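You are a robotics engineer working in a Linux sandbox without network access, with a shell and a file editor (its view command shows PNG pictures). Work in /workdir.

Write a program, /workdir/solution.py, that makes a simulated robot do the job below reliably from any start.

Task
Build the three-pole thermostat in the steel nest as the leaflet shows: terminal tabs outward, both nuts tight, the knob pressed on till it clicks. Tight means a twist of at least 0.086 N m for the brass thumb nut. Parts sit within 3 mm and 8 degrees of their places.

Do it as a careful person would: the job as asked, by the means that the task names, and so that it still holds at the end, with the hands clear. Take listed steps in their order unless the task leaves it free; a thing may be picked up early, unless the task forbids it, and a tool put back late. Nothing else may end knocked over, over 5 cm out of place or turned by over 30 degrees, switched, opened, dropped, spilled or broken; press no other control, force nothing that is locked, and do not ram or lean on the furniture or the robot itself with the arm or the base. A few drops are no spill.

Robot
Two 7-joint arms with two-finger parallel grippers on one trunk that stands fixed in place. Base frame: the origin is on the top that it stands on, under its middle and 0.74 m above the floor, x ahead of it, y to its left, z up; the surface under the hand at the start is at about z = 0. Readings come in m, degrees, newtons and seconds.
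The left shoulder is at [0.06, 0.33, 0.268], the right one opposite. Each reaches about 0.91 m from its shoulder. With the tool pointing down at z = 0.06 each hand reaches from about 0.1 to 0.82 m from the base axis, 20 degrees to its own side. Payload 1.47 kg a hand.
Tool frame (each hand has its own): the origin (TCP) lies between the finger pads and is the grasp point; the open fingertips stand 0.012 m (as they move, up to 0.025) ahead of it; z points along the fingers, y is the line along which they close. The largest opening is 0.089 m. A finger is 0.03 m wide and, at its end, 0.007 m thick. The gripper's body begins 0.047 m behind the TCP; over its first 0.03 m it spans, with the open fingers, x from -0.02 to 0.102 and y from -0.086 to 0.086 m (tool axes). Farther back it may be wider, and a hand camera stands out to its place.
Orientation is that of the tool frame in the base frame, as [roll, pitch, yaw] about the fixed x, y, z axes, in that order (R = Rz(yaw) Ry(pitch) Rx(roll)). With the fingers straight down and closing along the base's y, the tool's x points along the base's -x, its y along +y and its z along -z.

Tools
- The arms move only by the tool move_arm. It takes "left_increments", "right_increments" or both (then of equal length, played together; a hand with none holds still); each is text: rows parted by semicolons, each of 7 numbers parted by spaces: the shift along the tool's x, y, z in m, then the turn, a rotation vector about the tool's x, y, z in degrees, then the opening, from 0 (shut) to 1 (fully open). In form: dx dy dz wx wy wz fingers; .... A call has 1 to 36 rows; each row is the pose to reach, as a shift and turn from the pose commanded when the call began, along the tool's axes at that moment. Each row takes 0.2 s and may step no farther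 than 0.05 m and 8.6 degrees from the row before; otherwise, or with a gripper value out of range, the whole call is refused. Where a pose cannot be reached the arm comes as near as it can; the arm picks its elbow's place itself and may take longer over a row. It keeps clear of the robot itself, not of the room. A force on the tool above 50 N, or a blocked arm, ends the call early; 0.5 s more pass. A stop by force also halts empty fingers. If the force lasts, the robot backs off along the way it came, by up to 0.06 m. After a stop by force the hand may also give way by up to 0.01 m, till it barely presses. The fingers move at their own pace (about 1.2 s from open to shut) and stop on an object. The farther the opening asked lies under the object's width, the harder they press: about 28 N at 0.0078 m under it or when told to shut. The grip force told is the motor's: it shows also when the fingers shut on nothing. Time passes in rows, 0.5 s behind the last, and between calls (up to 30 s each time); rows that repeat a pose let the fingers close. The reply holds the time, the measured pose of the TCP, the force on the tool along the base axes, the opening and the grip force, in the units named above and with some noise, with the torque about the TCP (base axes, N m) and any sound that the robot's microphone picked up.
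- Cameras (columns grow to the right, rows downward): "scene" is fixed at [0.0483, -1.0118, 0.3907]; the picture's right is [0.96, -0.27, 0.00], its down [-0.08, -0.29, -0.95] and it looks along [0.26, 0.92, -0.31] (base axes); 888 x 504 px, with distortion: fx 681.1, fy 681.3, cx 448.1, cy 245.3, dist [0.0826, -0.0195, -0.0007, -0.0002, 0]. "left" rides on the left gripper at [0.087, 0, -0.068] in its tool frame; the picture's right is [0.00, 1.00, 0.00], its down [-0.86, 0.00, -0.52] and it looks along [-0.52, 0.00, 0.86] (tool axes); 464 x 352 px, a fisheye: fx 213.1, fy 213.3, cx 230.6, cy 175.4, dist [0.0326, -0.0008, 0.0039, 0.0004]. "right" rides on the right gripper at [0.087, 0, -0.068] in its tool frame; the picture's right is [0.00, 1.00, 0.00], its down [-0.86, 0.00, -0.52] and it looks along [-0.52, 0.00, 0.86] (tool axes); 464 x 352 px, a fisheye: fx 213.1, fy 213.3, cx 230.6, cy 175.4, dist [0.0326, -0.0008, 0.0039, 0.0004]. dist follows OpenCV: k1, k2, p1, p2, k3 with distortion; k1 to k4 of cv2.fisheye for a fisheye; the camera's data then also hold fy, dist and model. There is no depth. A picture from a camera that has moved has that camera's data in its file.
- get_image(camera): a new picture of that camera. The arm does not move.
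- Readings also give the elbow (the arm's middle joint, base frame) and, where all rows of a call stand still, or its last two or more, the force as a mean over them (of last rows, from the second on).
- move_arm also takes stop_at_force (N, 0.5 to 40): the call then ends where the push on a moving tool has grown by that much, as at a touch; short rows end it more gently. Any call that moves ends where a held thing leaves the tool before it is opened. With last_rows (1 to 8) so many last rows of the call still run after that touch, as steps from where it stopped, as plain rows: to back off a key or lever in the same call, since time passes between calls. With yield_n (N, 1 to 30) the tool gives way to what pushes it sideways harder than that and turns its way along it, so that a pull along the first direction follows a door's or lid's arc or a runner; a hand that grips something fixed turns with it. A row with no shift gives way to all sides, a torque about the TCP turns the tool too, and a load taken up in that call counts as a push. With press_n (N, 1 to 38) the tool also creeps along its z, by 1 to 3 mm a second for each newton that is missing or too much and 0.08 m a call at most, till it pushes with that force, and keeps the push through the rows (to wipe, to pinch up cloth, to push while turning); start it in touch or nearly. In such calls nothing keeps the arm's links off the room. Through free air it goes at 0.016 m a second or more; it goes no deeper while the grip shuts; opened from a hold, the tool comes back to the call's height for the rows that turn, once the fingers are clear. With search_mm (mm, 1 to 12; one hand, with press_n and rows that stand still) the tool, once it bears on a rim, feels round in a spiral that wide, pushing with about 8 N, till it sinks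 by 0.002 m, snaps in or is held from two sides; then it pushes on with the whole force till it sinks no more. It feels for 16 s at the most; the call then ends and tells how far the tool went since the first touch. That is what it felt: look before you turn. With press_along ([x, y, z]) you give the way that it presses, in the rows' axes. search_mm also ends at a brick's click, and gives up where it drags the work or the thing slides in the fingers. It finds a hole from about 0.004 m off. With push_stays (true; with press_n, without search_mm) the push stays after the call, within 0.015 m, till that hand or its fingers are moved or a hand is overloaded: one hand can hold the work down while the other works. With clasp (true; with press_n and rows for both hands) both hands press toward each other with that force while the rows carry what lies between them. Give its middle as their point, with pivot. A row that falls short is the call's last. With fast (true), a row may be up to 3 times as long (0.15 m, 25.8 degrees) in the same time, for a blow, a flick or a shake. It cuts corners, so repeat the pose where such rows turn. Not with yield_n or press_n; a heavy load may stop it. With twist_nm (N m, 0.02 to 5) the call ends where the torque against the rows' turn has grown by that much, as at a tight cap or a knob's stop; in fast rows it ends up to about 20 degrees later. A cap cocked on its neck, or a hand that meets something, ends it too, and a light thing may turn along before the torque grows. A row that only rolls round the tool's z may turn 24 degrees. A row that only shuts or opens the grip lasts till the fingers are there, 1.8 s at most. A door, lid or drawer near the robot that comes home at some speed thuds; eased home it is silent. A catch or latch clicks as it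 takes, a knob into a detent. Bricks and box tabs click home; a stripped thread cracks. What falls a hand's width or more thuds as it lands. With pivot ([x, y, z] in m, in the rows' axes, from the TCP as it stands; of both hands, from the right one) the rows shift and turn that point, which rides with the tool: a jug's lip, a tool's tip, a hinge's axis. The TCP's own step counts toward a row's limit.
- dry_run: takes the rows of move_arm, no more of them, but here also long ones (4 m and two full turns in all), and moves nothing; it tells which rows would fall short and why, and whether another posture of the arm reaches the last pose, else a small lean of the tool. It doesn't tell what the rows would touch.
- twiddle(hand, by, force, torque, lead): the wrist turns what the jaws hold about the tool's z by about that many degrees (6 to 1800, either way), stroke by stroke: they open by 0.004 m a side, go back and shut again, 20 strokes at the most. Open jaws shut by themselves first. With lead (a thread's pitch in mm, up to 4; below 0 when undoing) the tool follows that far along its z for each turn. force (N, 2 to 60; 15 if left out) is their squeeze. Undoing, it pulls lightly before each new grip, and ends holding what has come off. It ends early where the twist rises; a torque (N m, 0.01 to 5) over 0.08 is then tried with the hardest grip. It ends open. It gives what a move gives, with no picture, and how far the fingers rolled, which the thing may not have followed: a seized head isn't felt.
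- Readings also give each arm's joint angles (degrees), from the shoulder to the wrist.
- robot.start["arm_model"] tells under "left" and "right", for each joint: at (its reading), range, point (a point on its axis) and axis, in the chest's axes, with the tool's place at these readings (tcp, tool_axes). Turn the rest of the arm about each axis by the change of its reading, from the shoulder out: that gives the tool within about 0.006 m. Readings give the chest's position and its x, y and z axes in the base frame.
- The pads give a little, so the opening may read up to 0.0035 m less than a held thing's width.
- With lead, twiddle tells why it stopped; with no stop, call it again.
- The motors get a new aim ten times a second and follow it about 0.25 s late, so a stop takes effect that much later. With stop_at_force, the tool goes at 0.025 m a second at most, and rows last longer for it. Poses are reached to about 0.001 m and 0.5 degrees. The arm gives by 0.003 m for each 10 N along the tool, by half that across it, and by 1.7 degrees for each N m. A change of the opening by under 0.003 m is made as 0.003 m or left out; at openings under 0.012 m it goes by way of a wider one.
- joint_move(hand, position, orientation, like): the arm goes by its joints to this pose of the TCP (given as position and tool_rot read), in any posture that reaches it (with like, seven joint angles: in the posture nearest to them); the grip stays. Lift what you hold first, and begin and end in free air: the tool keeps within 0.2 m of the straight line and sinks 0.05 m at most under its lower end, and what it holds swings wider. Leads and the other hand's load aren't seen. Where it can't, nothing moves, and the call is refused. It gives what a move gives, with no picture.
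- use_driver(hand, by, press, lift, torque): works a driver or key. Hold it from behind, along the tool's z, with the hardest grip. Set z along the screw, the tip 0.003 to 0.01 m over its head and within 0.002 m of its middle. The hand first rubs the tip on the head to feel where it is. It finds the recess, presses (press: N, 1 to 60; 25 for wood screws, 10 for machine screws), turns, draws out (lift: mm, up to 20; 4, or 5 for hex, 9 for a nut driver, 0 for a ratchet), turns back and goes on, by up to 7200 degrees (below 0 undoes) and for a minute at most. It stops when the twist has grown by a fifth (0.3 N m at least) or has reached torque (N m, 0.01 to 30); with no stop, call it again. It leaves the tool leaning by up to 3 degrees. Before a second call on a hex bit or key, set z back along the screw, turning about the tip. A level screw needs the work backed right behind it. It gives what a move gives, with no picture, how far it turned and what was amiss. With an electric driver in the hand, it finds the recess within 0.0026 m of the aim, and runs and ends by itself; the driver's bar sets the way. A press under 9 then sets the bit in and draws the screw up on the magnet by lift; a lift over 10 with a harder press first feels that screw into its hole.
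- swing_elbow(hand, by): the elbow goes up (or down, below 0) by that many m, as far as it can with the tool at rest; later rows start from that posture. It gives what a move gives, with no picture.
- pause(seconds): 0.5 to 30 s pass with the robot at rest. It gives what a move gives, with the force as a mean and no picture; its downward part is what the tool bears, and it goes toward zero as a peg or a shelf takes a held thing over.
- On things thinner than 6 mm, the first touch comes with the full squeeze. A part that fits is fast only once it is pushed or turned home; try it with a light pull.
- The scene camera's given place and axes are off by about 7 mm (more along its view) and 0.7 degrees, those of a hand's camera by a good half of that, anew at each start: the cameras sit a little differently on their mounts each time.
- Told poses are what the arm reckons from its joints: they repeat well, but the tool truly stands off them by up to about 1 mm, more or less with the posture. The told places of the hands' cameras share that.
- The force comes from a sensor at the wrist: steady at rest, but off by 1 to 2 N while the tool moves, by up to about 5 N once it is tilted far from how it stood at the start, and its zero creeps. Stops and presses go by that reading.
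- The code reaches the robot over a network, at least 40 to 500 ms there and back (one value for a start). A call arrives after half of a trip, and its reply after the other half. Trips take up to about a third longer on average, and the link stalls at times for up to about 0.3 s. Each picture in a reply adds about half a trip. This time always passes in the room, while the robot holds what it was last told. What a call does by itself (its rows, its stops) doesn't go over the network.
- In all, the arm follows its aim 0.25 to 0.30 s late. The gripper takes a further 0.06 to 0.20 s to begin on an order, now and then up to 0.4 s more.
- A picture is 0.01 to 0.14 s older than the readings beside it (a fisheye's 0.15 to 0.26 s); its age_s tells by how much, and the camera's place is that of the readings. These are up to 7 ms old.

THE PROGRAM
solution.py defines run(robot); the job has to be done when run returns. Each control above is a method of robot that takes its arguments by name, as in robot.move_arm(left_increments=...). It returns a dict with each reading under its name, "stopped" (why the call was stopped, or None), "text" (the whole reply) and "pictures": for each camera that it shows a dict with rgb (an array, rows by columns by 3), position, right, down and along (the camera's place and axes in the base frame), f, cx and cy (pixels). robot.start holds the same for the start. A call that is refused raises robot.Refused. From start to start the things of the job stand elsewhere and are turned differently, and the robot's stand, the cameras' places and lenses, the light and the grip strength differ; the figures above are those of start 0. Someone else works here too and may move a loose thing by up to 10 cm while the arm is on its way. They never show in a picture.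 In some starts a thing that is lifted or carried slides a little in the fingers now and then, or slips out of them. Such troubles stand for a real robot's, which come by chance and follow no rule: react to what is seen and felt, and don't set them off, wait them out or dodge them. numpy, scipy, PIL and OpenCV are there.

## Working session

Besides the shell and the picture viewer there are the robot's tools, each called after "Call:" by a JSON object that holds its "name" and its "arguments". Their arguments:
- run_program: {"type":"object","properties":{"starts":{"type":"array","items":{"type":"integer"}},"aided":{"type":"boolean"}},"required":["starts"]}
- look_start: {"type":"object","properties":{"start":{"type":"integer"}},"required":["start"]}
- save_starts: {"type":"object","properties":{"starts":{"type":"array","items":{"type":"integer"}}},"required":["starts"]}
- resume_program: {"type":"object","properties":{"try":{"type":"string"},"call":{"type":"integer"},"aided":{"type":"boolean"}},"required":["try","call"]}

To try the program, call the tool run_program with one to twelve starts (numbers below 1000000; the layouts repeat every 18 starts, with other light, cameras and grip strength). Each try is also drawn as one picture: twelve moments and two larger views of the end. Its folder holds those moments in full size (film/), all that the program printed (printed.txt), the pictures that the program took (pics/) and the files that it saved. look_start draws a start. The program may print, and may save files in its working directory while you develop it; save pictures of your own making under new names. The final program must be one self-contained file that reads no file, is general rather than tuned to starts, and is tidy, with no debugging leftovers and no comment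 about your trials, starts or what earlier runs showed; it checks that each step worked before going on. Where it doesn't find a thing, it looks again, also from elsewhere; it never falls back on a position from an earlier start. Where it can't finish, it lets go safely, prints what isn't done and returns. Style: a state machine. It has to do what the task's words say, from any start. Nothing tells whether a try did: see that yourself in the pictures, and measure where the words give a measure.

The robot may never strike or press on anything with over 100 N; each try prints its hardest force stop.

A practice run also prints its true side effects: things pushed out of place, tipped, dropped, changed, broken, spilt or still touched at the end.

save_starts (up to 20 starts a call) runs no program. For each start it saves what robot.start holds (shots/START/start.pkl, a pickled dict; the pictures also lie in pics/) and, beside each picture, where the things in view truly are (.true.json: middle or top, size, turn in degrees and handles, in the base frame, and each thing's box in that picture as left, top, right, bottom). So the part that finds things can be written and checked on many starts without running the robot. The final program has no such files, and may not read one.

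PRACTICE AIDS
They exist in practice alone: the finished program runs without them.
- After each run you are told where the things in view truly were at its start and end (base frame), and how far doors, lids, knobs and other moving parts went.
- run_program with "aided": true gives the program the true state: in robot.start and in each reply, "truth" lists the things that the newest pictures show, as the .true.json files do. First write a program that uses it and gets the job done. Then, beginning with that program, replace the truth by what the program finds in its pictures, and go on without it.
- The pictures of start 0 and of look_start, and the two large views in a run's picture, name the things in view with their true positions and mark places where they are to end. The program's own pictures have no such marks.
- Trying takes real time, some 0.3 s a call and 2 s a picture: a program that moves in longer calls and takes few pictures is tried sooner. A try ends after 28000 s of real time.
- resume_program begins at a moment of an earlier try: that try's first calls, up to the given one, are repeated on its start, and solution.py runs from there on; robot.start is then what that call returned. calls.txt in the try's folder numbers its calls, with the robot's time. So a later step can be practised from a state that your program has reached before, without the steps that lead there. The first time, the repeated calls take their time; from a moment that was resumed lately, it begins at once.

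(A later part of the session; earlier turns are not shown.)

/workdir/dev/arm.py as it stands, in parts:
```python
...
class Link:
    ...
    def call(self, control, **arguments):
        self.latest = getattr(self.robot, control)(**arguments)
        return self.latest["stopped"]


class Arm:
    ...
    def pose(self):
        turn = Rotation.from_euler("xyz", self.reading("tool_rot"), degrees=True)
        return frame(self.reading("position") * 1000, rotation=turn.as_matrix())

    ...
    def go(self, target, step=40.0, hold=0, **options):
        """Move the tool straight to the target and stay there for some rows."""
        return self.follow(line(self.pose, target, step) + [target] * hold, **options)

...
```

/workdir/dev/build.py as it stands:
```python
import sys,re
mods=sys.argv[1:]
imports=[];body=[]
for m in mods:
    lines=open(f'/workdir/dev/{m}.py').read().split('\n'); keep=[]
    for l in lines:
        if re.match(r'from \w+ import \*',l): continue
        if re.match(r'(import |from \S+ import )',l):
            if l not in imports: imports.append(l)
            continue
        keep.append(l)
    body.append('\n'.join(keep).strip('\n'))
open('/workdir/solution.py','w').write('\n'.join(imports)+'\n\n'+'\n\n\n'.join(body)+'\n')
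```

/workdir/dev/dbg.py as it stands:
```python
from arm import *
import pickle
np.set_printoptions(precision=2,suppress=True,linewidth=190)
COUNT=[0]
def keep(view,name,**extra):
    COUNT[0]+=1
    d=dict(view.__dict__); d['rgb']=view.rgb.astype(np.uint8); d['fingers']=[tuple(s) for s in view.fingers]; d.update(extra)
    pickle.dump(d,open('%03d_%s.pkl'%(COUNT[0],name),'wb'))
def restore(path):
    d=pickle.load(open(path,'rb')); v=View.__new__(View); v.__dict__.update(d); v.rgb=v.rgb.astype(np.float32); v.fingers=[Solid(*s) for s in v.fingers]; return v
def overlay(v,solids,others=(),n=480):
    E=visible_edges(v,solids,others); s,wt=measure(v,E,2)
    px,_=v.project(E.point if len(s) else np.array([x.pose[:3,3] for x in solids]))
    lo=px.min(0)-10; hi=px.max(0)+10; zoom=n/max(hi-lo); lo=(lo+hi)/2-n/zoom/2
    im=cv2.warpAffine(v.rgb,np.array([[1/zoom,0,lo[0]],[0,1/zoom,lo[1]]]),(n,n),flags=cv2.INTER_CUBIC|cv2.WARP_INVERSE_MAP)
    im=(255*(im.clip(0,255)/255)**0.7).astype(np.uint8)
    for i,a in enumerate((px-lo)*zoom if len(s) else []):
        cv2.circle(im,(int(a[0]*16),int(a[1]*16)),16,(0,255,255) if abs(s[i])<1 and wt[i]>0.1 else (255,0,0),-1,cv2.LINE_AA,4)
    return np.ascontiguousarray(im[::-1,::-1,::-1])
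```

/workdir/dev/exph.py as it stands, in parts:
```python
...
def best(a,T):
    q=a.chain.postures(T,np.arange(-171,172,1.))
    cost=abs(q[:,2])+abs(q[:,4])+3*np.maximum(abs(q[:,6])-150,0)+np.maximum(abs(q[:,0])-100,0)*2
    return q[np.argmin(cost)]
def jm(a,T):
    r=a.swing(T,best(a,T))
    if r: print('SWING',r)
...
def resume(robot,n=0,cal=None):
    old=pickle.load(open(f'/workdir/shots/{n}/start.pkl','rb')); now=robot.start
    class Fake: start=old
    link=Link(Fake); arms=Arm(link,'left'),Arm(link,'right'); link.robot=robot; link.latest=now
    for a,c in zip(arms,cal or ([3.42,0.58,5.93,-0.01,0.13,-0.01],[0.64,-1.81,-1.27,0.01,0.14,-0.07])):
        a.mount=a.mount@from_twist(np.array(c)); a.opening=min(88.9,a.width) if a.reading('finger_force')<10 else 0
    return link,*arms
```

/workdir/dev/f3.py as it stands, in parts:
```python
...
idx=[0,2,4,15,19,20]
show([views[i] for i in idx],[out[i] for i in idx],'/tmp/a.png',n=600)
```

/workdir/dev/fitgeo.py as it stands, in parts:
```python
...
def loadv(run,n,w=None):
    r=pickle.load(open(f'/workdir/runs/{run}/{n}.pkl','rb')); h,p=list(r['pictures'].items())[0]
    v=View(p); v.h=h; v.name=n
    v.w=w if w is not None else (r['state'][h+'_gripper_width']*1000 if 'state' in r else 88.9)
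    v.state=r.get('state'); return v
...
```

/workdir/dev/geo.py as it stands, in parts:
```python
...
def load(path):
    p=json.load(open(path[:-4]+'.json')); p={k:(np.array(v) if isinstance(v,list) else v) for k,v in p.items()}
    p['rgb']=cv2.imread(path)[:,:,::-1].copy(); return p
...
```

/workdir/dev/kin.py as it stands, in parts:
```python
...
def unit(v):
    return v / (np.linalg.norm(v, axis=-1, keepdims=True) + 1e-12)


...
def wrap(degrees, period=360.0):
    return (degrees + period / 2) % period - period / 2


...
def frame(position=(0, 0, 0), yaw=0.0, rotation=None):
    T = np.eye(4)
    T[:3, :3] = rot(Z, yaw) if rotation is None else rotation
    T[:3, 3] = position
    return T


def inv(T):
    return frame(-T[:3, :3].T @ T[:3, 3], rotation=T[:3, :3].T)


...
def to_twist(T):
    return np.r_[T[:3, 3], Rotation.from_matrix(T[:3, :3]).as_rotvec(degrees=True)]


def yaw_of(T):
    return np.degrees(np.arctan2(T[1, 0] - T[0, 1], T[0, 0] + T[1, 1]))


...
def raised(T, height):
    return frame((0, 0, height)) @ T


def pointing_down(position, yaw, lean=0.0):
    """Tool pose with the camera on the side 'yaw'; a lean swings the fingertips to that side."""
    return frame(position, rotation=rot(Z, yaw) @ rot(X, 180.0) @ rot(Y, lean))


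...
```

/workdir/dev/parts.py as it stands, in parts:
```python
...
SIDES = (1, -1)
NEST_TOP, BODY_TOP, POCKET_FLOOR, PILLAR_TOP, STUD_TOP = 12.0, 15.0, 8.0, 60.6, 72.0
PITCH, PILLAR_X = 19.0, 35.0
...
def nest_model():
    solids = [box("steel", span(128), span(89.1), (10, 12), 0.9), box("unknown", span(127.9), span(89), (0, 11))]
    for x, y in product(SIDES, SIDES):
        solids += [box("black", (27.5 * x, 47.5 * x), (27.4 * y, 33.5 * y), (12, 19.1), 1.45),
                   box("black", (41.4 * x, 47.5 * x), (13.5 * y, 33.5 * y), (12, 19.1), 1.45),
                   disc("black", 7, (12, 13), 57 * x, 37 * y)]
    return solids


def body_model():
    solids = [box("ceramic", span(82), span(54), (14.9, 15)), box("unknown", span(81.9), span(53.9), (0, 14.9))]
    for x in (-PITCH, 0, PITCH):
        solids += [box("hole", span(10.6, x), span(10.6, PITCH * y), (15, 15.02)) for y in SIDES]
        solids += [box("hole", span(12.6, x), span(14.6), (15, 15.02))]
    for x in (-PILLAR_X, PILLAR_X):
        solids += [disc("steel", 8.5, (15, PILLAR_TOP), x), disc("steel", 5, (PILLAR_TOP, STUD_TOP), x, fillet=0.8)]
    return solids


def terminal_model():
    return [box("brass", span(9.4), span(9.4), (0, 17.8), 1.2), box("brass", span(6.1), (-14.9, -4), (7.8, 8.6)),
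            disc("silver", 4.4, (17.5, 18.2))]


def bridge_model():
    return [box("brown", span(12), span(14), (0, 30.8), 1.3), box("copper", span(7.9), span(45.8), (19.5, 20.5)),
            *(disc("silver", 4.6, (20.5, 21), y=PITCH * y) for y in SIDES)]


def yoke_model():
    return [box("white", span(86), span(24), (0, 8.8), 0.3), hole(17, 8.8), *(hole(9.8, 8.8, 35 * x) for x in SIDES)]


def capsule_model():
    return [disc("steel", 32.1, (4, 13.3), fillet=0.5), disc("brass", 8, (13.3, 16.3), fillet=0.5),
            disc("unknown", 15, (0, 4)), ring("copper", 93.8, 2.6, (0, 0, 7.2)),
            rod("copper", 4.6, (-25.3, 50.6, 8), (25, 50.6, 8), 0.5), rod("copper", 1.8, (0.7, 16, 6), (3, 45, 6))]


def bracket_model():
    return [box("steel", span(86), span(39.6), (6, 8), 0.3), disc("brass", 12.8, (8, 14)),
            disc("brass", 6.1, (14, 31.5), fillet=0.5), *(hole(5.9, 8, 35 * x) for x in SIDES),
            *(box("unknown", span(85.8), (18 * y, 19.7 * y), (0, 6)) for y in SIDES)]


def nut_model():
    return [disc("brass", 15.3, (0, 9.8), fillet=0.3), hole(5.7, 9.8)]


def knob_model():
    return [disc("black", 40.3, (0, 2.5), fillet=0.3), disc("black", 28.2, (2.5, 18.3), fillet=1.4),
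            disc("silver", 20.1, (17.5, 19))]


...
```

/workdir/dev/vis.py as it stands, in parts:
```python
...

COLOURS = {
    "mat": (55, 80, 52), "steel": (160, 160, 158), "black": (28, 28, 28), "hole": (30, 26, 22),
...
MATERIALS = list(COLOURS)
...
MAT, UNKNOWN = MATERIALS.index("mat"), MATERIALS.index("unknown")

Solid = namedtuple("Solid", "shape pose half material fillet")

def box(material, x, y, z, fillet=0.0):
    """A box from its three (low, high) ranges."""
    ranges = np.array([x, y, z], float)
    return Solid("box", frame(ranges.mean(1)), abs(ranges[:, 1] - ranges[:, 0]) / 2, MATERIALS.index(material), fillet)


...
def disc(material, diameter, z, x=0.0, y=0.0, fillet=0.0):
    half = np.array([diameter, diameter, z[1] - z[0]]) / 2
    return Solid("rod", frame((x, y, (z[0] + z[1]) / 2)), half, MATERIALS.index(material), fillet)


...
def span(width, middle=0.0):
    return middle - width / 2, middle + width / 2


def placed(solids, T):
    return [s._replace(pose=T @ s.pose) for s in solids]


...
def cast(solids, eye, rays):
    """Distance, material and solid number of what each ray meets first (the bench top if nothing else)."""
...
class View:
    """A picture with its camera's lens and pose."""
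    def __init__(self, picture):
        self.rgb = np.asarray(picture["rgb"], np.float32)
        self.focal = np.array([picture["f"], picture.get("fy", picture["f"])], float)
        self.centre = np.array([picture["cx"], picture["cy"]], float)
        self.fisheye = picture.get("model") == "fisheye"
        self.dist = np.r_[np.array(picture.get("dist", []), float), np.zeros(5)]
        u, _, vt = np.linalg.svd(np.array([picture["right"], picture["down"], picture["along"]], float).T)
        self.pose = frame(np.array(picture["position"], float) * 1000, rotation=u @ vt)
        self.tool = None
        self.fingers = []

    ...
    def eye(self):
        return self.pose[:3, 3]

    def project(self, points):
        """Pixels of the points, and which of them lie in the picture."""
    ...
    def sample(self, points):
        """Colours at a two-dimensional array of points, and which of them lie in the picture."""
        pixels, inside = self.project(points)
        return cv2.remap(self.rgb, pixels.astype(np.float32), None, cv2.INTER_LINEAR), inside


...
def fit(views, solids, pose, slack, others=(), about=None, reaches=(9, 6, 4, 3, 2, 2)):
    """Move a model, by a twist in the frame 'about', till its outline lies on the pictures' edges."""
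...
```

Call:
{"name": "resume_program", "arguments": {"try": "007_start0", "call": 307}}

```text
start 0: the program ran to its end; ended at 1002 s after 9 calls; force stops 0; side effects: none; picture: runs/010_start0/film.png
truly, at the start (base frame, m): ceramic switch body middle [0.222, 0.233, 0.036], turned -124.0 degrees; brass terminal middle [0.195, 0.076, 0.013], turned -107.0 degrees; brass terminal middle [0.185, 0.032, 0.013], turned -102.0 degrees; brass terminal middle [0.176, -0.011, 0.013], turned -97.0 degrees; brass terminal middle [0.24, 0.065, 0.013], turned -107.0 degrees; brass terminal middle [0.23, 0.022, 0.013], turned -102.0 degrees; brass terminal middle [0.221, -0.021, 0.013], turned -97.0 degrees; contact bridge middle [0.404, 0.064, 0.02], turned -59.0 degrees; contact bridge middle [0.425, 0.025, 0.02], turned -63.0 degrees; contact bridge middle [0.445, -0.013, 0.02], turned -67.0 degrees; pusher yoke middle [0.222, -0.238, 0.005], turned 136.0 degrees; sensor capsule middle [0.492, -0.486, 0.008], turned -2.0 degrees; spindle bracket middle [0.331, -0.487, 0.016], turned -163.0 degrees; brass thumb nut middle [0.334, -0.254, 0.005], turned 84.0 degrees; brass thumb nut middle [0.395, -0.363, 0.005], turned 162.0 degrees; dial knob middle [0.413, -0.23, 0.01], turned 33.0 degrees
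truly, at the end (base frame, m): ceramic switch body middle [0.33, -0.15, 0.048], turned 89.0 degrees; brass terminal middle [0.306, -0.131, 0.029], turned -91.0 degrees; brass terminal middle [0.354, -0.131, 0.029], turned 89.0 degrees; brass terminal middle [0.306, -0.169, 0.029], turned -91.0 degrees; brass terminal middle [0.354, -0.169, 0.029], turned 90.0 degrees; brass terminal middle [0.306, -0.15, 0.029], turned -91.0 degrees; brass terminal middle [0.354, -0.15, 0.029], turned 90.0 degrees; contact bridge middle [0.33, -0.15, 0.036], turned -90.0 degrees; contact bridge middle [0.33, -0.169, 0.035], turned -90.0 degrees; contact bridge middle [0.33, -0.131, 0.035], turned -90.0 degrees; pusher yoke middle [0.33, -0.15, 0.055], turned -90.0 degrees; sensor capsule middle [0.332, -0.151, 0.064], turned -89.0 degrees; spindle bracket middle [0.33, -0.15, 0.084], turned -91.0 degrees; brass thumb nut middle [0.33, -0.185, 0.081], turned -84.0 degrees; brass thumb nut middle [0.33, -0.115, 0.081], turned 62.0 degrees; dial knob middle [0.413, -0.23, 0.01], turned 33.0 degrees
0.16 [ 0.02 -0.05  0.  ]
       ['stops so far: 1, the hardest at 50 N', 'fingers rolled: 1.0', 'strokes: 2', 'stopped: the twist at the wrist rose to the torque asked for']
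0.2 [-0.01 -0.08  0.  ]
       ['stops so far: 1, the hardest at 50 N', 'fingers rolled: 1.0', 'strokes: 2', 'stopped: the twist at the wrist rose to the torque asked for']
0.26 [ 0.01 -0.09 -0.01]
       ['stops so far: 1, the hardest at 50 N', 'fingers rolled: 90.0', 'strokes: 3']
0.35 [ 0.   -0.06 -0.01]
       ['stops so far: 1, the hardest at 50 N', 'fingers rolled: 90.0', 'strokes: 2']
0.5 [ 0.03 -0.09  0.  ]
       ['stops so far: 1, the hardest at 50 N', 'fingers rolled: 90.0', 'strokes: 2']
```

Call:
{"name": "resume_program", "arguments": {"try": "007_start0", "call": 52}}

```text
start 0: the program ran to its end; ended at 260 s after 85 calls; force stops 0; side effects: tp terminal0 is still touched; picture: runs/011_start0/film.png
truly, at the start (base frame, m): ceramic switch body middle [0.222, 0.233, 0.036], turned -124.0 degrees; brass terminal middle [0.195, 0.076, 0.013], turned -107.0 degrees; brass terminal middle [0.185, 0.032, 0.013], turned -102.0 degrees; brass terminal middle [0.176, -0.011, 0.013], turned -97.0 degrees; brass terminal middle [0.24, 0.065, 0.013], turned -107.0 degrees; brass terminal middle [0.23, 0.022, 0.013], turned -102.0 degrees; brass terminal middle [0.221, -0.021, 0.013], turned -97.0 degrees; contact bridge middle [0.404, 0.064, 0.02], turned -59.0 degrees; contact bridge middle [0.425, 0.025, 0.02], turned -63.0 degrees; contact bridge middle [0.445, -0.013, 0.02], turned -67.0 degrees; pusher yoke middle [0.222, -0.238, 0.005], turned 136.0 degrees; sensor capsule middle [0.492, -0.486, 0.008], turned -2.0 degrees; spindle bracket middle [0.331, -0.487, 0.016], turned -163.0 degrees; brass thumb nut middle [0.334, -0.254, 0.005], turned 84.0 degrees; brass thumb nut middle [0.395, -0.363, 0.005], turned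 162.0 degrees; dial knob middle [0.413, -0.23, 0.01], turned 33.0 degrees
truly, at the end (base frame, m): ceramic switch body middle [0.33, -0.15, 0.048], turned 90.0 degrees; brass terminal middle [0.308, -0.133, 0.036], turned -90.0 degrees; brass terminal middle [0.185, 0.032, 0.013], turned -102.0 degrees; brass terminal middle [0.176, -0.011, 0.013], turned -97.0 degrees; brass terminal middle [0.24, 0.065, 0.013], turned -107.0 degrees; brass terminal middle [0.23, 0.022, 0.013], turned -102.0 degrees; brass terminal middle [0.221, -0.021, 0.013], turned -97.0 degrees; contact bridge middle [0.404, 0.064, 0.02], turned -59.0 degrees; contact bridge middle [0.425, 0.025, 0.02], turned -63.0 degrees; contact bridge middle [0.445, -0.013, 0.02], turned -67.0 degrees; pusher yoke middle [0.222, -0.238, 0.005], turned 136.0 degrees; sensor capsule middle [0.492, -0.486, 0.008], turned -2.0 degrees; spindle bracket middle [0.331, -0.487, 0.016], turned -163.0 degrees; brass thumb nut middle [0.334, -0.254, 0.005], turned 84.0 degrees; brass thumb nut middle [0.395, -0.363, 0.005], turned 162.0 degrees; dial knob middle [0.413, -0.23, 0.01], turned 33.0 degrees
centre [ 310.1 -139.4   56. ] [-0.7  0.   0.1]
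press [-0.54  0.07] -> [ 0.4 -0.4 -0.2] [0.  0.  0.1] [-2.1  2.   7.4] 3s 
press [0.26 0.77] -> [ 0.6  0.2 -6.5] [-0.1  0.2 -0. ] [-2.2  4.   8.3] 3s 
press [-0.54 -0.13] -> [ 0.1 -0.6 -0.1] [ 0.1  0.  -0. ] [-0.7  0.6  7.2] 3s 
press [0.15 0.37] -> [ 0.7 -0.3 -6.1] [ 0.1 -0.2  0. ] [-1.1  3.5  7.6] 3s 
press [-0.46 -0.63] -> [ 0.3 -0.8  0.1] [ 0.1  0.  -0. ] [-0.7  1.1  6.8] 3s 
press [ 1.14 -0.43] -> [ 1.8 -0.5 -6.9] [-0.   0.4 -0. ] [-1.4  1.7  8.6] 3s 
press [-1.12  0.77] -> [-0.9 -0.1  0. ] [ 0.1 -0.3 -0.1] [2.5 2.4 8.2] 3s 
press [-0.68  0.66] -> [-0.1 -0.2  0. ] [-0.  -0.2  0. ] [-0.7  1.   7.1] 3s 
press [ 0.24 -1.53] -> [ 1.1 -2.1 -6.8] [-0.2  0.3 -0. ] [-1.   1.1  6.8] 3s 
yield [-1.7   0.38] -> [-0.3 -0.3  0.4] [-0.2 -0.6  0. ] [ 0.3 -0.1  6.8] 3s 
yield [-0.56  0.87] -> [-0.4 -0.4  0.4] [-0.2 -0.7  0.1] [-0.3  2.1  8.5] 3s 
yield [-1.97  0.96] -> [-0.9  0.2  0.4] [ 0.4 -0.6  0.1] [-0.1  0.8  7. ] 3s 
yield [-0.66  1.07] -> [-1.1 -0.2  0.7] [-0.  -0.5 -0.4] [-0.5  1.7  8.9] 3s 
yield [-0.47 -0.53] -> [ 0.4 -1.   0.4] [-0.3 -0.4  0.1] [-1.   1.7  9. ] 3s 
yield [ 0.65 -0.43] -> [ 1.9 -0.8 -6.5] [ 0.1 -0.4 -0.3] [-0.5  0.2  8.6] 3s 
yield [-1.41  0.88] -> [-0.8 -0.3  0.8] [-0.3 -0.9  0.2] [-0.7  2.3  8.2] 3s 
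yield [-1.76 -0.74] -> [-1.  -1.1  0.7] [-0.  -0.4 -0.2] [-0.9 -0.8  5.7] 3s 
yield [-1.65 -1.53] -> [-0.8 -1.6  0.8] [ 0.1 -0.5  0. ] [-1.2 -0.6  6.2] 3s 
yield2 [-1.85 -0.33] -> [ 0.  -0.1  0.5] [ 0.   0.1 -0. ] [-0.3  0.7  1.9] 4s 
yield2 [-0.14 -0.13] -> [ 1.9 -1.  -6.1] [ 0.   0.1 -0. ] [ 0.  -0.2  0.9] 3s the force on the tool changed by as much
yield2 [-0.84 -0.43] -> [-1.   0.1  0.6] [ 0.   0.1 -0. ] [ 0.2 -0.2  0.5] 3s 
yield2 [-0.76  1.07] -> [0.  0.1 0.6] [ 0.1  0.1 -0. ] [-0.4  1.8  3. ] 4s 
yield2 [-0.15 -1.03] -> [-0.4 -0.7  0.7] [ 0.   0.1 -0. ] [-0.6  0.7  2.8] 4s 
yield2 [ 1.05 -0.03] -> [ 1.7 -0.1 -6.2] [ 0.2 -0.4  0. ] [-0.2  0.7  1.1] 3s the force on the tool changed by as much
yield2 [0.26 1.37] -> [-0.3  1.2 -6.5] [ 0.1  0.2 -0. ] [-0.1  0.2  1. ] 3s the force on the tool changed by as much
yield2 [-1.36 -1.63] -> [-0.8 -0.1  0.7] [-0.2 -0.4  0. ] [-0.4  0.8  2.8] 4s 
yield2 [ 0.36 -1.63] -> [ 0.7 -2.6 -6.3] [ 0.1  0.2 -0. ] [-0.5  0.1  0.3] 3s the force on the tool changed by as much
```

```bash
cd /workdir/dev; cat > exp2.py <<'E'
def run(robot):
    link,L,R=resume(robot); a=L
    a.go(raised(a.pose,90),hold=2)
    T=pointing_down((330,-100,150),-58); jm(a,T)
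    def mv(d,hold=1,n=1):
        rows=[np.r_[np.array(d)*(k+1)/n/1000,0,0,0,0] for k in range(n)]; rows+=rows[-1:]*hold
        link.call('move_arm',left_increments=';'.join(' '.join('%.5f'%x for x in r) for r in rows))
    cmd=np.zeros(3)
    def seq(name,steps,**k):
        nonlocal cmd
        out=[]
        for d in steps:
            mv(d,**k); cmd=cmd+d; out.append(to_twist(inv(T)@a.pose)[:3]-cmd)
        out=np.array(out); print(name)
        for j in range(3): print('   ','xyz'[j],' '.join('%4.1f'%x for x in out[:,j]))
    seq('still',[(0,0,0)]*3)
    seq('y +.4*6 -.4*8',[(0,.4,0)]*6+[(0,-.4,0)]*8)
    seq('x +.4*6 -.4*8',[(.4,0,0)]*6+[(-.4,0,0)]*8)
    seq('down 3*6 up 3*6',[(0,0,3)]*6+[(0,0,-3)]*6)
    seq('down 2 with y',[(0,.4,2)]*5+[(0,-.4,2)]*6)
    seq('down 2 with x',[(.4,0,2)]*5+[(-.4,0,2)]*6)
    seq('big y',[(0,10,0),(0,-10,0)]*3+[(0,3,0),(0,-3,0)]*2)
    seq('big y slow',[(0,10,0),(0,-10,0)]*2,n=10,hold=8)
    seq('big z',[(0,0,-20),(0,0,20)]*3)
E
python build.py kin vis parts arm dbg exph exp2
```

```text
(no output)
```

Call:
{"name": "resume_program", "arguments": {"try": "007_start0", "call": 52}}

```text
start 0: the program ran to its end; ended at 236 s after 87 calls; force stops 0; side effects: tp body is still touched; tp terminal0 is still touched; picture: runs/012_start0/film.png
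truly, at the start (base frame, m): ceramic switch body middle [0.222, 0.233, 0.036], turned -124.0 degrees; brass terminal middle [0.195, 0.076, 0.013], turned -107.0 degrees; brass terminal middle [0.185, 0.032, 0.013], turned -102.0 degrees; brass terminal middle [0.176, -0.011, 0.013], turned -97.0 degrees; brass terminal middle [0.24, 0.065, 0.013], turned -107.0 degrees; brass terminal middle [0.23, 0.022, 0.013], turned -102.0 degrees; brass terminal middle [0.221, -0.021, 0.013], turned -97.0 degrees; contact bridge middle [0.404, 0.064, 0.02], turned -59.0 degrees; contact bridge middle [0.425, 0.025, 0.02], turned -63.0 degrees; contact bridge middle [0.445, -0.013, 0.02], turned -67.0 degrees; pusher yoke middle [0.222, -0.238, 0.005], turned 136.0 degrees; sensor capsule middle [0.492, -0.486, 0.008], turned -2.0 degrees; spindle bracket middle [0.331, -0.487, 0.016], turned -163.0 degrees; brass thumb nut middle [0.334, -0.254, 0.005], turned 84.0 degrees; brass thumb nut middle [0.395, -0.363, 0.005], turned 162.0 degrees; dial knob middle [0.413, -0.23, 0.01], turned 33.0 degrees
truly, at the end (base frame, m): ceramic switch body middle [0.33, -0.15, 0.048], turned 90.0 degrees; brass terminal middle [0.323, -0.096, 0.081], turned -58.0 degrees; brass terminal middle [0.185, 0.032, 0.013], turned -102.0 degrees; brass terminal middle [0.176, -0.011, 0.013], turned -97.0 degrees; brass terminal middle [0.24, 0.065, 0.013], turned -107.0 degrees; brass terminal middle [0.23, 0.022, 0.013], turned -102.0 degrees; brass terminal middle [0.221, -0.021, 0.013], turned -97.0 degrees; contact bridge middle [0.404, 0.064, 0.02], turned -59.0 degrees; contact bridge middle [0.425, 0.025, 0.02], turned -63.0 degrees; contact bridge middle [0.445, -0.013, 0.02],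 turned -67.0 degrees; pusher yoke middle [0.222, -0.238, 0.005], turned 136.0 degrees; sensor capsule middle [0.492, -0.486, 0.008], turned -2.0 degrees; spindle bracket middle [0.331, -0.487, 0.016], turned -163.0 degrees; brass thumb nut middle [0.334, -0.254, 0.005], turned 84.0 degrees; brass thumb nut middle [0.395, -0.363, 0.005], turned 162.0 degrees; dial knob middle [0.413, -0.23, 0.01], turned 33.0 degrees
still
    x  0.6  0.6  0.5
    y -0.3 -0.3 -0.3
    z -0.6 -0.6 -0.6
y +.4*6 -.4*8
    x  0.5  0.3  0.3  0.3  0.3  0.2  0.2  0.4  0.4  0.4  0.4  0.4  0.4  0.4
    y -0.7  0.4 -0.1 -0.5 -0.9  0.3  0.6 -0.4  0.0  0.4 -0.6 -0.2  0.2  0.6
    z -0.6 -0.3 -0.3 -0.3 -0.3 -0.1 -0.2 -0.3 -0.3 -0.3 -0.1 -0.1 -0.1 -0.1
x +.4*6 -.4*8
    x  0.6  0.2 -0.2 -0.6  0.4 -0.0  0.4  0.8 -0.2  0.2  0.6  1.0  0.2  0.6
    y -0.1 -0.0 -0.0 -0.0  0.2  0.2  0.2  0.2 -0.1 -0.1 -0.1 -0.1  0.1 -0.0
    z  0.0  0.0  0.0  0.0  0.1  0.1  0.1  0.1  0.3  0.3  0.3  0.3  0.0  0.0
down 3*6 up 3*6
    x  0.5  0.7  0.2  0.3  0.3  0.6  0.6  0.6  0.3  0.6  0.4  0.4
    y  0.0 -0.1  0.2  0.1  0.0  0.2  0.2  0.1  0.0  0.1  0.2  0.1
    z -0.7 -0.3  0.2 -0.3 -0.2  0.1 -0.1 -0.2  0.1  0.1  0.1 -0.1
down 2 with y
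    x  0.5 -0.2  0.1  0.5 -0.2  0.8  0.5 -0.1 -0.0  0.7 -0.2
    y -0.3  0.1 -0.4 -0.3 -0.0 -0.4  0.2 -0.1  0.0 -0.1 -0.5
    z  0.3  0.6  0.5 -0.3 -0.3 -0.4 -0.1 -0.1  0.1  0.1  0.0
down 2 with x
    x -0.0  0.0 -0.4 -0.0  0.2 -0.1  0.2  0.7 -0.1  0.4  1.2
    y -0.0  0.0  0.0  0.2 -0.9 -0.1  0.1  0.0 -0.1 -0.2 -0.2
    z  0.4  0.5  0.6 -0.3 -0.2 -0.2 -0.2 -0.1  0.1 -1.0 -2.9
big y
    x -0.1  0.2  0.0 -0.2  0.0  0.1  0.2 -0.2  0.1  0.2
    y -0.4 -0.2 -0.5 -0.1  0.3  0.0 -0.1  0.4 -0.1  0.1
    z  0.6  0.1  0.3  0.0 -0.2  0.0 -0.3  0.0 -0.4 -0.4
big y slow
    x  0.3 -0.4  0.2  0.4
    y -0.0 -0.2 -0.0 -0.1
    z -0.1  0.0  0.2 -0.1
big z
    x -0.1  0.9  0.0  0.8  0.1  1.3
    y -0.1 -0.3 -0.5  0.1  0.0  0.1
    z -0.6 -2.6 -0.3 -2.8 -0.6 -2.9
```

```bash
cd /workdir/dev; cat > /tmp/m4.py <<'E'
import sys; sys.path.insert(0,'/workdir/dev')
from dbg import *
ims=[]
xs=np.arange(950,-50,-4.); ys=np.arange(750,-750,-4.)
P=np.stack([*np.meshgrid(xs,ys,indexing='ij'),np.full((len(xs),len(ys)),8.)],-1)
for n in range(18):
    s=pickle.load(open(f'/workdir/shots/{n}/start.pkl','rb')); best=np.full(P.shape[:2],1e9); im=np.zeros(P.shape,np.float32)
    for h in ('left','right'):
        v=View(s['pictures'][h]); c,ok=v.sample(P); d=np.linalg.norm(P-v.eye,axis=-1); m=ok&(d<best); im[m]=c[m]; best[m]=d[m]
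    im=(255*(im/255)**0.75).astype(np.uint8); cv2.putText(im,str(n),(4,240),0,0.8,(255,0,0),2); ims.append(im)
cv2.imwrite('/tmp/a.png',np.vstack([np.hstack(ims[i:i+5]+[ims[0]*0]*(5-len(ims[i:i+5]))) for i in range(0,18,5)])[:,:,::-1])
E
python /tmp/m4.py
```

```text
(no output)
```

View /tmp/a.png

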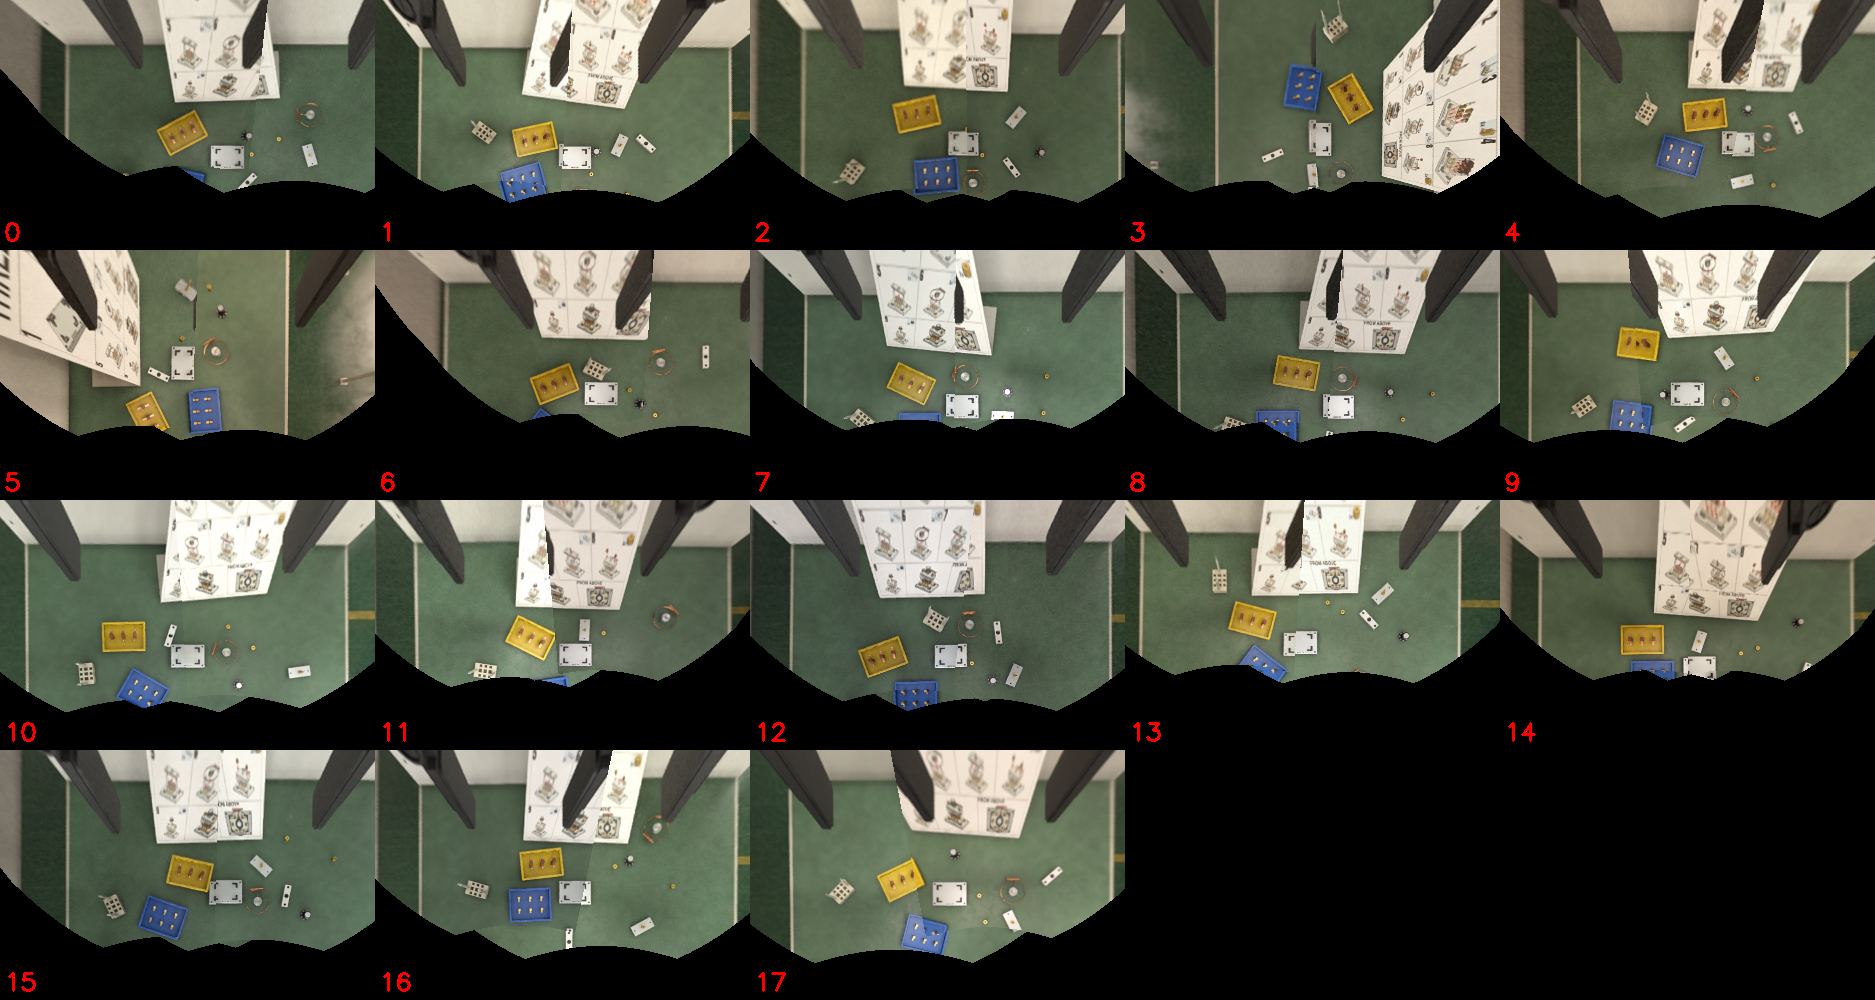

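```bash
cd /workdir/dev; cat > truth.py <<'E'
from dbg import *
import json
MODELS=dict(body=body_model(),terminal=terminal_model(),bridge=bridge_model(),yoke=yoke_model(),capsule=capsule_model(),bracket=bracket_model(),nut=nut_model(),knob=knob_model())
OFF=dict(terminal=(0,5,0),capsule=(0,-2.5,0))
def poses(things):
    out=[]
    for t in things:
        k=t['name'].split()[-1]
        if k in MODELS: out.append((k,frame((t['centre'][0]*1000,t['centre'][1]*1000,t['foot_top_z'][0]*1000),t['yaw'])@frame(OFF.get(k,(0,0,0)))))
    return out
def layout(n):
    seen={}
    for c in ('scene','left','right'):
        for t in json.load(open(f'/workdir/shots/{n%18}/pics/000_{c}.true.json'))['things']: seen[(t['name'],tuple(t['centre']))]=t
    return poses(seen.values())
E
cat > /tmp/m5.py <<'E'
import sys; sys.path.insert(0,'/workdir/dev')
from truth import *
data={}; mats=[]
def feat(c,mat):
    l=np.log(c+6)-np.log(mat+6); return np.stack([l.mean(-1),l[...,0]-l[...,1],l[...,2]-l[...,1]],-1)
for n in range(18):
    s=pickle.load(open(f'/workdir/shots/{n}/start.pkl','rb')); L=layout(n)
    if len(L)!=16: print(n,len(L))
    for h in ('left','right'):
        v=View(s['pictures'][h]); g=np.arange(-300,300,6.); P=np.stack([*np.meshgrid(g+v.eye[0]+50,g+v.eye[1]),0*g*g[:,None]],-1)
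        c,ok=v.sample(P); c=c[ok]; c=c[(c[:,1]>1.08*c[:,0])&(c[:,1]>1.08*c[:,2])]; mat=np.median(c,0); mats.append(mat)
        data.setdefault(('mat','mat'),[]).append(feat(c[::40],mat))
        for k,T in L:
            if not v.project(T[:3,3])[1] or np.linalg.norm(T[:2,3]-v.eye[:2])>330: continue
            fl=dict(terminal='blue',bridge='yellow').get(k); O=placed([box(fl,span(50),span(60),(-4,0))],T) if fl else []
            f=fit([v],MODELS[k],T,[4,4,.1,.1,.1,1],O,reaches=(5,4,3,2,2))
            if f.quality<0.5: continue
            g=np.arange(-55,55,1.); rays=unit(np.stack([*np.meshgrid(g,g),10+0*g*g[:,None]],-1).reshape(-1,3)+f.pose[:3,3]-v.eye)
            d,m,_=cast(placed(MODELS[k],f.pose)+O,v.eye,rays); c,ok=v.sample((v.eye+rays*300).reshape(110,110,3)); m=m.reshape(110,110)
            for j in np.unique(m):
                if j in(MAT,UNKNOWN): continue
                e=cv2.erode((m==j).astype(np.uint8),np.ones((3,3)))>0
                if (e&ok).sum(): x=feat(c[e&ok],mat); data.setdefault((MATERIALS[j],k),[]).append(x[np.random.randint(len(x),size=30)])
mats=np.array(mats); print('mat',mats.min(0),mats.max(0),np.median(mats,0)); print(np.log(mats[:,0]/mats[:,1]).round(2),np.log(mats[:,2]/mats[:,1]).round(2))
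for k in sorted(data):
    x=np.vstack(data[k]); print(k,len(data[k]),*np.percentile(x,[8,50,92],axis=0).T)
E
python /tmp/m5.py
```

```text
mat [45.5  55.11 34.23] [84.67 99.81 71.  ] [59.92 72.17 50.81]
[-0.22 -0.24 -0.2  -0.16 -0.18 -0.19 -0.15 -0.15 -0.15 -0.17 -0.11 -0.18 -0.16 -0.14 -0.26 -0.24 -0.22 -0.19 -0.16 -0.18 -0.26 -0.23 -0.24 -0.19 -0.25 -0.21 -0.18 -0.19 -0.16 -0.12 -0.26
 -0.27 -0.24 -0.24 -0.2  -0.16] [-0.37 -0.31 -0.37 -0.37 -0.45 -0.4  -0.38 -0.34 -0.43 -0.38 -0.39 -0.48 -0.39 -0.36 -0.29 -0.29 -0.33 -0.29 -0.41 -0.36 -0.3  -0.3  -0.3  -0.28 -0.26 -0.3  -0.4  -0.32 -0.43 -0.4  -0.32
 -0.29 -0.31 -0.34 -0.32 -0.34]
('black', 'knob') 17 [-1.2  -0.35  0.32] [0.15 0.22 0.28] [0.1  0.2  0.25]
('blue', 'terminal') 110 [-0.16  0.12  0.44] [-0.37 -0.15  0.02] [0.73 0.88 0.99]
('brass', 'bracket') 19 [-0.13  0.32  0.72] [0.34 0.42 0.54] [-0.9  -0.35 -0.1 ]
('brass', 'capsule') 19 [0.42 0.62 0.87] [0.3  0.36 0.43] [-0.39 -0.13  0.08]
('brass', 'nut') 33 [-0.58  0.49  0.83] [0.24 0.37 0.43] [-0.73 -0.44 -0.27]
('brass', 'terminal') 110 [-0.68  0.42  0.97] [-0.07  0.32  0.42] [-0.39 -0.04  0.58]
('brown', 'bridge') 73 [-0.9  -0.18  0.16] [0.59 0.7  0.83] [-1.36 -0.42  0.01]
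('ceramic', 'body') 15 [0.69 0.87 1.  ] [0.26 0.28 0.29] [0.1  0.12 0.14]
('copper', 'bridge') 73 [-0.38  0.18  0.78] [0.52 0.71 0.83] [-0.77 -0.3  -0.12]
('copper', 'capsule') 19 [-0.24  0.19  0.59] [0.28 0.6  0.73] [-0.22 -0.1  -0.01]
('hole', 'body') 15 [-0.72 -0.21  0.27] [0.3  0.35 0.41] [-0.17 -0.02  0.06]
('hole', 'bracket') 19 [-0.36  0.2   0.53] [0.18 0.21 0.26] [0.11 0.19 0.23]
('hole', 'nut') 32 [-1.15 -0.39  0.12] [0.45 0.54 0.81] [-1.91 -1.42 -0.83]
('hole', 'yoke') 15 [-0.91 -0.25  0.53] [0.1  0.21 0.26] [-0.    0.11  0.2 ]
('mat', 'mat') 36 [-0.18  0.    0.15] [-0.03  0.    0.05] [-0.04  0.    0.05]
('silver', 'bridge') 73 [0.32 0.76 1.12] [0.35 0.41 0.48] [-0.18  0.07  0.18]
('silver', 'knob') 17 [0.78 0.95 1.17] [0.18 0.21 0.22] [0.22 0.25 0.28]
('silver', 'terminal') 106 [0.64 0.95 1.24] [0.22 0.3  0.34] [-0.02  0.05  0.12]
('steel', 'body') 15 [0.32 0.57 0.82] [0.19 0.23 0.27] [0.08 0.14 0.22]
('steel', 'bracket') 19 [0.8  0.95 1.14] [0.18 0.21 0.23] [0.21 0.24 0.27]
('steel', 'capsule') 19 [0.54 0.76 1.1 ] [0.17 0.21 0.25] [0.19 0.23 0.27]
('white', 'yoke') 15 [0.82 1.06 1.21] [0.18 0.22 0.24] [0.2  0.23 0.26]
('yellow', 'bridge') 73 [-0.04  0.19  0.44] [0.43 0.48 0.52] [-1.53 -1.05 -0.66]
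```

```bash
cd /workdir/dev; python - <<'E'
s=open('vis.py').read()
a=s.index('COLOURS = {'); b=s.index('Solid = namedtuple')
s=s[:a]+'''# Each material against the bench mat: log lightness, log red/green, log blue/green, then the spread of each.
TINTS = {
    "mat": (-0.05, 0.00, 0.00, 0.35, 0.05, 0.07), "blue": (0.05, -0.15, 0.88, 0.40, 0.15, 0.15),
    "yellow": (0.15, 0.48, -1.10, 0.30, 0.05, 0.35), "steel": (0.90, 0.21, 0.22, 0.30, 0.05, 0.07),
    "ceramic": (0.85, 0.28, 0.12, 0.25, 0.035, 0.04), "silver": (1.00, 0.26, 0.15, 0.30, 0.08, 0.11),
    "brass": (0.50, 0.37, -0.35, 0.40, 0.07, 0.26), "copper": (0.25, 0.66, -0.20, 0.40, 0.14, 0.20),
    "brown": (-0.25, 0.70, -0.25, 0.40, 0.12, 0.35), "black": (-0.80, 0.21, 0.18, 0.45, 0.08, 0.09),
    "finger": (-0.80, 0.21, 0.18, 0.45, 0.08, 0.09), "hole": (-0.60, 0.28, 0.00, 0.60, 0.14, 0.30),
    "unknown": (0.0, 0.0, 0.0, 9.0, 9.0, 9.0),
}
MATERIALS = list(TINTS)
MAT, UNKNOWN = MATERIALS.index("mat"), MATERIALS.index("unknown")
TINT_MEAN, TINT_SPREAD = np.hsplit(np.array(list(TINTS.values()), np.float32), 2)
TO_TINT = np.array([[1 / 3, 1 / 3, 1 / 3], [1, -1, 0], [0, -1, 1]], np.float32)
PALETTE = np.exp(TINT_MEAN @ np.linalg.inv(TO_TINT).T) * (66, 78, 57)

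'''+s[b:]
open('vis.py','w').write(s)
s=open('parts.py').read().replace('box("white"','box("steel"').replace('disc("silver", 20.1','disc("steel", 20.1').replace('8.0, 60.6, 72.0','8.0, 62.0, 72.0').replace('(15, PILLAR_TOP), x), disc("steel", 5, (PILLAR_TOP, STUD_TOP)','(15, 60.8), x), disc("steel", 5, (60.8, STUD_TOP)')
open('parts.py','w').write(s)
E
cat > find.py <<'E'
from parts import *

FLOORS = {"mat": 0.0, "blue": 4.0, "yellow": 4.0}
Sighting = namedtuple("Sighting", "score pose")


def ground_grid(centre, radius, cell, height):
    steps = np.arange(-int(radius / cell), int(radius / cell) + 1) * cell
    x, y = np.meshgrid(centre[0] + steps, centre[1] + steps, indexing="ij")
    return np.stack([x, y, np.full_like(x, height)], -1)


def likeness_of(view):
    """For each pixel and material, from 0 to 1, how well the colour suits that material."""
    colours, inside = view.sample(ground_grid(view.eye, 1.2 * view.eye[2], view.eye[2] / 40, 0.0))
    colours = colours[inside]
    green = colours[colours[:, 1] > 1.08 * colours[:, [0, 2]].max(1)]
    mat = np.median(green, axis=0) if len(green) > 50 else PALETTE[MAT] - 6
    tint = np.log((cv2.GaussianBlur(view.rgb, (0, 0), 0.6) + 6) / (mat + 6)).astype(np.float32) @ TO_TINT.T
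    misfit = np.stack([np.sum(((tint - m) / s) ** 2, -1) for m, s in zip(TINT_MEAN, TINT_SPREAD)])
    misfit[UNKNOWN] = 14
    return np.exp(-0.25 * (misfit - misfit.min(0)))


def overhead(view, grid, materials):
    """Maps of the grid, one for each group of materials, that tell how much it looks like them."""
    if view.likeness is None:
        view.likeness = likeness_of(view)
    pixels, inside = view.project(grid)
    pixels = pixels.astype(np.float32)
    return [cv2.remap(view.likeness[group].max(0), pixels, None, cv2.INTER_LINEAR) * inside for group in materials]


def stencil(solids, cell):
    """What the solids show from straight above: a mask for each material and one for the floor around."""
    radius = max(np.linalg.norm(s.pose[:2, 3]) + np.linalg.norm(s.half) for s in solids) + 9
    grid = ground_grid((0, 0), radius, cell / 2, 10.0)
    eye = np.array([0, 0, 1400.0])
    _, material, number = (a.reshape(grid.shape[:2]) for a in cast(solids, eye, unit(grid - eye).reshape(-1, 3)))
    gap = cv2.distanceTransform((number < 0).astype(np.uint8), cv2.DIST_L2, 3) * cell / 2
    groups = [[MATERIALS.index(name) for name in FLOORS]]
    masks = [(gap > 3) & (gap < 9)]
    for m in np.unique(material[number >= 0]):
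        if m != UNKNOWN and np.sum(material == m) * cell ** 2 / 4 > 0.02 * np.sum(number >= 0) * cell ** 2 / 4:
            groups.append([m])
            masks.append(material == m)
    return groups, [mask.astype(np.float32) for mask in masks]


def sightings(view, solids, height, yaws, cell, centre, radius, most=10):
    """The places around the centre where the view best matches the solids, turned by one of the yaws."""
    groups, masks = stencil(solids, cell)
    grid = ground_grid(centre, radius, cell, height)
    maps = overhead(view, grid, groups)
    middle = len(masks[0]) // 2
    size, scores = 2 * (middle // 2) + 1, []
    for yaw in yaws:
        turn = cv2.getRotationMatrix2D((middle, middle), float(yaw), 0.5)
        turn[:, 2] += size // 2 - middle
        kernels = [cv2.warpAffine(cv2.blur(mask, (3, 3)), turn, (size, size)) for mask in masks]
        shares = [cv2.filter2D(m, -1, k / k.sum(), borderType=cv2.BORDER_CONSTANT) for m, k in zip(maps, kernels)]
        scores.append(np.mean([np.log(np.maximum(share, 0.01)) for share in shares], axis=0))
    best, which = np.exp(np.max(scores, axis=0)), np.argmax(scores, axis=0)
    apart = 2 * int(12 / cell) + 1
    rows, columns = np.nonzero((best >= cv2.dilate(best, np.ones((apart, apart)))) & (best > 0.25))
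    found = [Sighting(best[r, c], frame(grid[r, c] * (1, 1, 0), yaws[which[r, c]])) for r, c in zip(rows, columns)]
    return sorted(found, key=lambda s: -s.score)[:most]
E
sed -i 's/        self.tool = None/        self.tool = self.likeness = None/' vis.py
cat > /tmp/m6.py <<'E'
import sys,time; sys.path.insert(0,'/workdir/dev')
from truth import *
from find import *
SP=dict(body=(15,180,10,3),terminal=(17,360,22.5,1.5),bridge=(24,180,15,2),yoke=(9,180,10,2.5),capsule=(10,360,10,2.5),bracket=(8,180,10,2.5),nut=(8,1,1,1.5),knob=(13,1,1,2))
res={k:([],[],[]) for k in SP}; t=time.time()
for n in range(18):
    s=pickle.load(open(f'/workdir/shots/{n}/start.pkl','rb')); L=layout(n); line=[]
    for h in ('left','right'):
        v=View(s['pictures'][h])
        f=sightings(v,nest_model(),14,np.arange(0,180,10.),3,v.eye,450); line+=['%.2f %s %d'%(x.score,x.pose[:2,3].round(),yaw_of(x.pose)) for x in f[:2]]
        for k,(z,sym,st,cell) in SP.items():
            f=sightings(v,MODELS[k],z,np.arange(0,sym,st),cell,v.eye,380); tr=[T for kk,T in L if kk==k]
            for T in tr:
                if v.project(T[:3,3]+Z*10)[1] and np.linalg.norm(T[:2,3]-v.eye[:2])<300:
                    m=[x for x in f if np.linalg.norm(x.pose[:2,3]-T[:2,3])<15]; res[k][0].append(m[0].score if m else 0)
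                    if m: res[k][2].append((np.linalg.norm(m[0].pose[:2,3]-T[:2,3]),abs(wrap(yaw_of(m[0].pose)-yaw_of(T),sym))))
            res[k][1].append(max([x.score for x in f if min([np.linalg.norm(x.pose[:2,3]-T[:2,3]) for T in tr]+[99])>25]+[0]))
    print(n,line)
print(time.time()-t)
for k,(a,b,c) in res.items(): print(k,len(a),'true',np.percentile(a,[0,10,50,90]),'false',np.percentile(b,[50,90,100]),'err',np.percentile(c,[50,90,100],axis=0).T.round(1).tolist())
E
python /tmp/m6.py
```

```text
0 ['0.56 [ 326. -156.] 90', '0.44 [ 344. -129.] 90', '0.78 [ 330. -150.] 90', '0.47 [ 312. -174.] 130']
1 ['0.76 [332. -44.] 90', '0.52 [353. -68.] 50', '0.56 [322. -48.] 90', '0.52 [310. -81.] 170']
2 ['0.55 [ 380. -108.] 90', '0.51 [377. -72.] 160', '0.73 [376. -96.] 90', '0.50 [360. -69.] 160']
3 ['0.68 [408. -31.] 0', '0.36 [333. -19.] 160', '0.83 [395. -30.] 0', '0.45 [371. -12.] 40']
4 ['0.71 [ 381. -199.] 90', '0.47 [ 363. -178.] 50', '0.56 [ 373. -198.] 90', '0.45 [ 373. -171.] 29']
5 ['0.76 [497.  23.] 0', '0.46 [473.   5.] 140', '0.42 [ 658. -594.] 160', '0.40 [ 532. -586.] 20']
6 ['0.61 [ 377. -151.] 90', '0.46 [ 389. -118.] 170', '0.69 [ 380. -149.] 90', '0.51 [ 650. -308.] 0']
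7 ['0.73 [331. -96.] 90', '0.48 [349. -72.] 130', '0.80 [326. -98.] 90', '0.48 [ 344. -122.] 50']
8 ['0.78 [ 330. -106.] 90', '0.48 [348. -79.] 130', '0.61 [324. -96.] 90', '0.48 [ 336. -132.] 10']
9 ['0.70 [377.  -1.] 90', '0.47 [368.  56.] 110', '0.76 [375.   0.] 90', '0.51 [357.  39.] 29']
10 ['0.77 [327.   4.] 90', '0.49 [309.  26.] 50', '0.78 [326.  -0.] 90', '0.47 [308. -24.] 130']
11 ['0.67 [330. -61.] 90', '0.47 [312. -34.] 50', '0.72 [332. -50.] 90', '0.42 [425. -80.] 0']
12 ['0.68 [326. -54.] 90', '0.51 [326. -24.] 150', '0.64 [331. -51.] 90', '0.49 [331. -78.] 29']
13 ['0.71 [376.  54.] 90', '0.47 [358.  78.] 50', '0.82 [381.  48.] 90', '0.47 [363.  24.] 130']
14 ['0.49 [277. -47.] 90', '0.44 [742. 505.] 90', '0.47 [282. -50.] 90', '0.45 [ 738. -458.] 90']
15 ['0.78 [ 379. -149.] 90', '0.49 [ 361. -128.] 50', '0.84 [ 384. -152.] 90', '0.41 [ 384. -227.] 90']
16 ['0.80 [383. -49.] 90', '0.50 [365. -25.] 50', '0.65 [379. -45.] 90', '0.48 [364. -69.] 10']
17 ['0.69 [380. -57.] 90', '0.48 [359. -21.] 29', '0.64 [376. -47.] 90', '0.49 [370. -89.] 0']
131.5275523662567
body 15 true [0.   0.   0.69 0.73] false [0.5  0.56 0.62] err [[4.5, 6.9, 8.3], [3.5, 5.0, 6.0]]
terminal 96 true [0.   0.67 0.81 0.9 ] false [0.58 0.82 0.87] err [[5.8, 13.2, 14.4], [22.0, 142.2, 179.0]]
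bridge 64 true [0.   0.31 0.62 0.77] false [0.34 0.47 0.53] err [[4.7, 7.4, 11.4], [4.0, 7.0, 9.0]]
yoke 13 true [0.67 0.69 0.78 0.84] false [0.63 0.65 0.66] err [[4.0, 7.9, 10.8], [2.0, 4.6, 6.0]]
capsule 17 true [0.5  0.61 0.68 0.72] false [0.33 0.35 0.41] err [[4.6, 7.4, 8.6], [3.0, 5.0, 148.0]]
bracket 17 true [0.59 0.72 0.83 0.85] false [0.51 0.55 0.59] err [[3.9, 9.5, 10.9], [3.0, 5.4, 6.0]]
nut 30 true [0.   0.   0.3  0.65] false [0.71 0.74 0.75] err [[8.9, 13.5, 14.5], [0.0, 0.0, 0.0]]
knob 17 true [0.67 0.69 0.75 0.8 ] false [0.54 0.56 0.58] err [[3.6, 8.3, 9.5], [0.0, 0.0, 0.0]]
```

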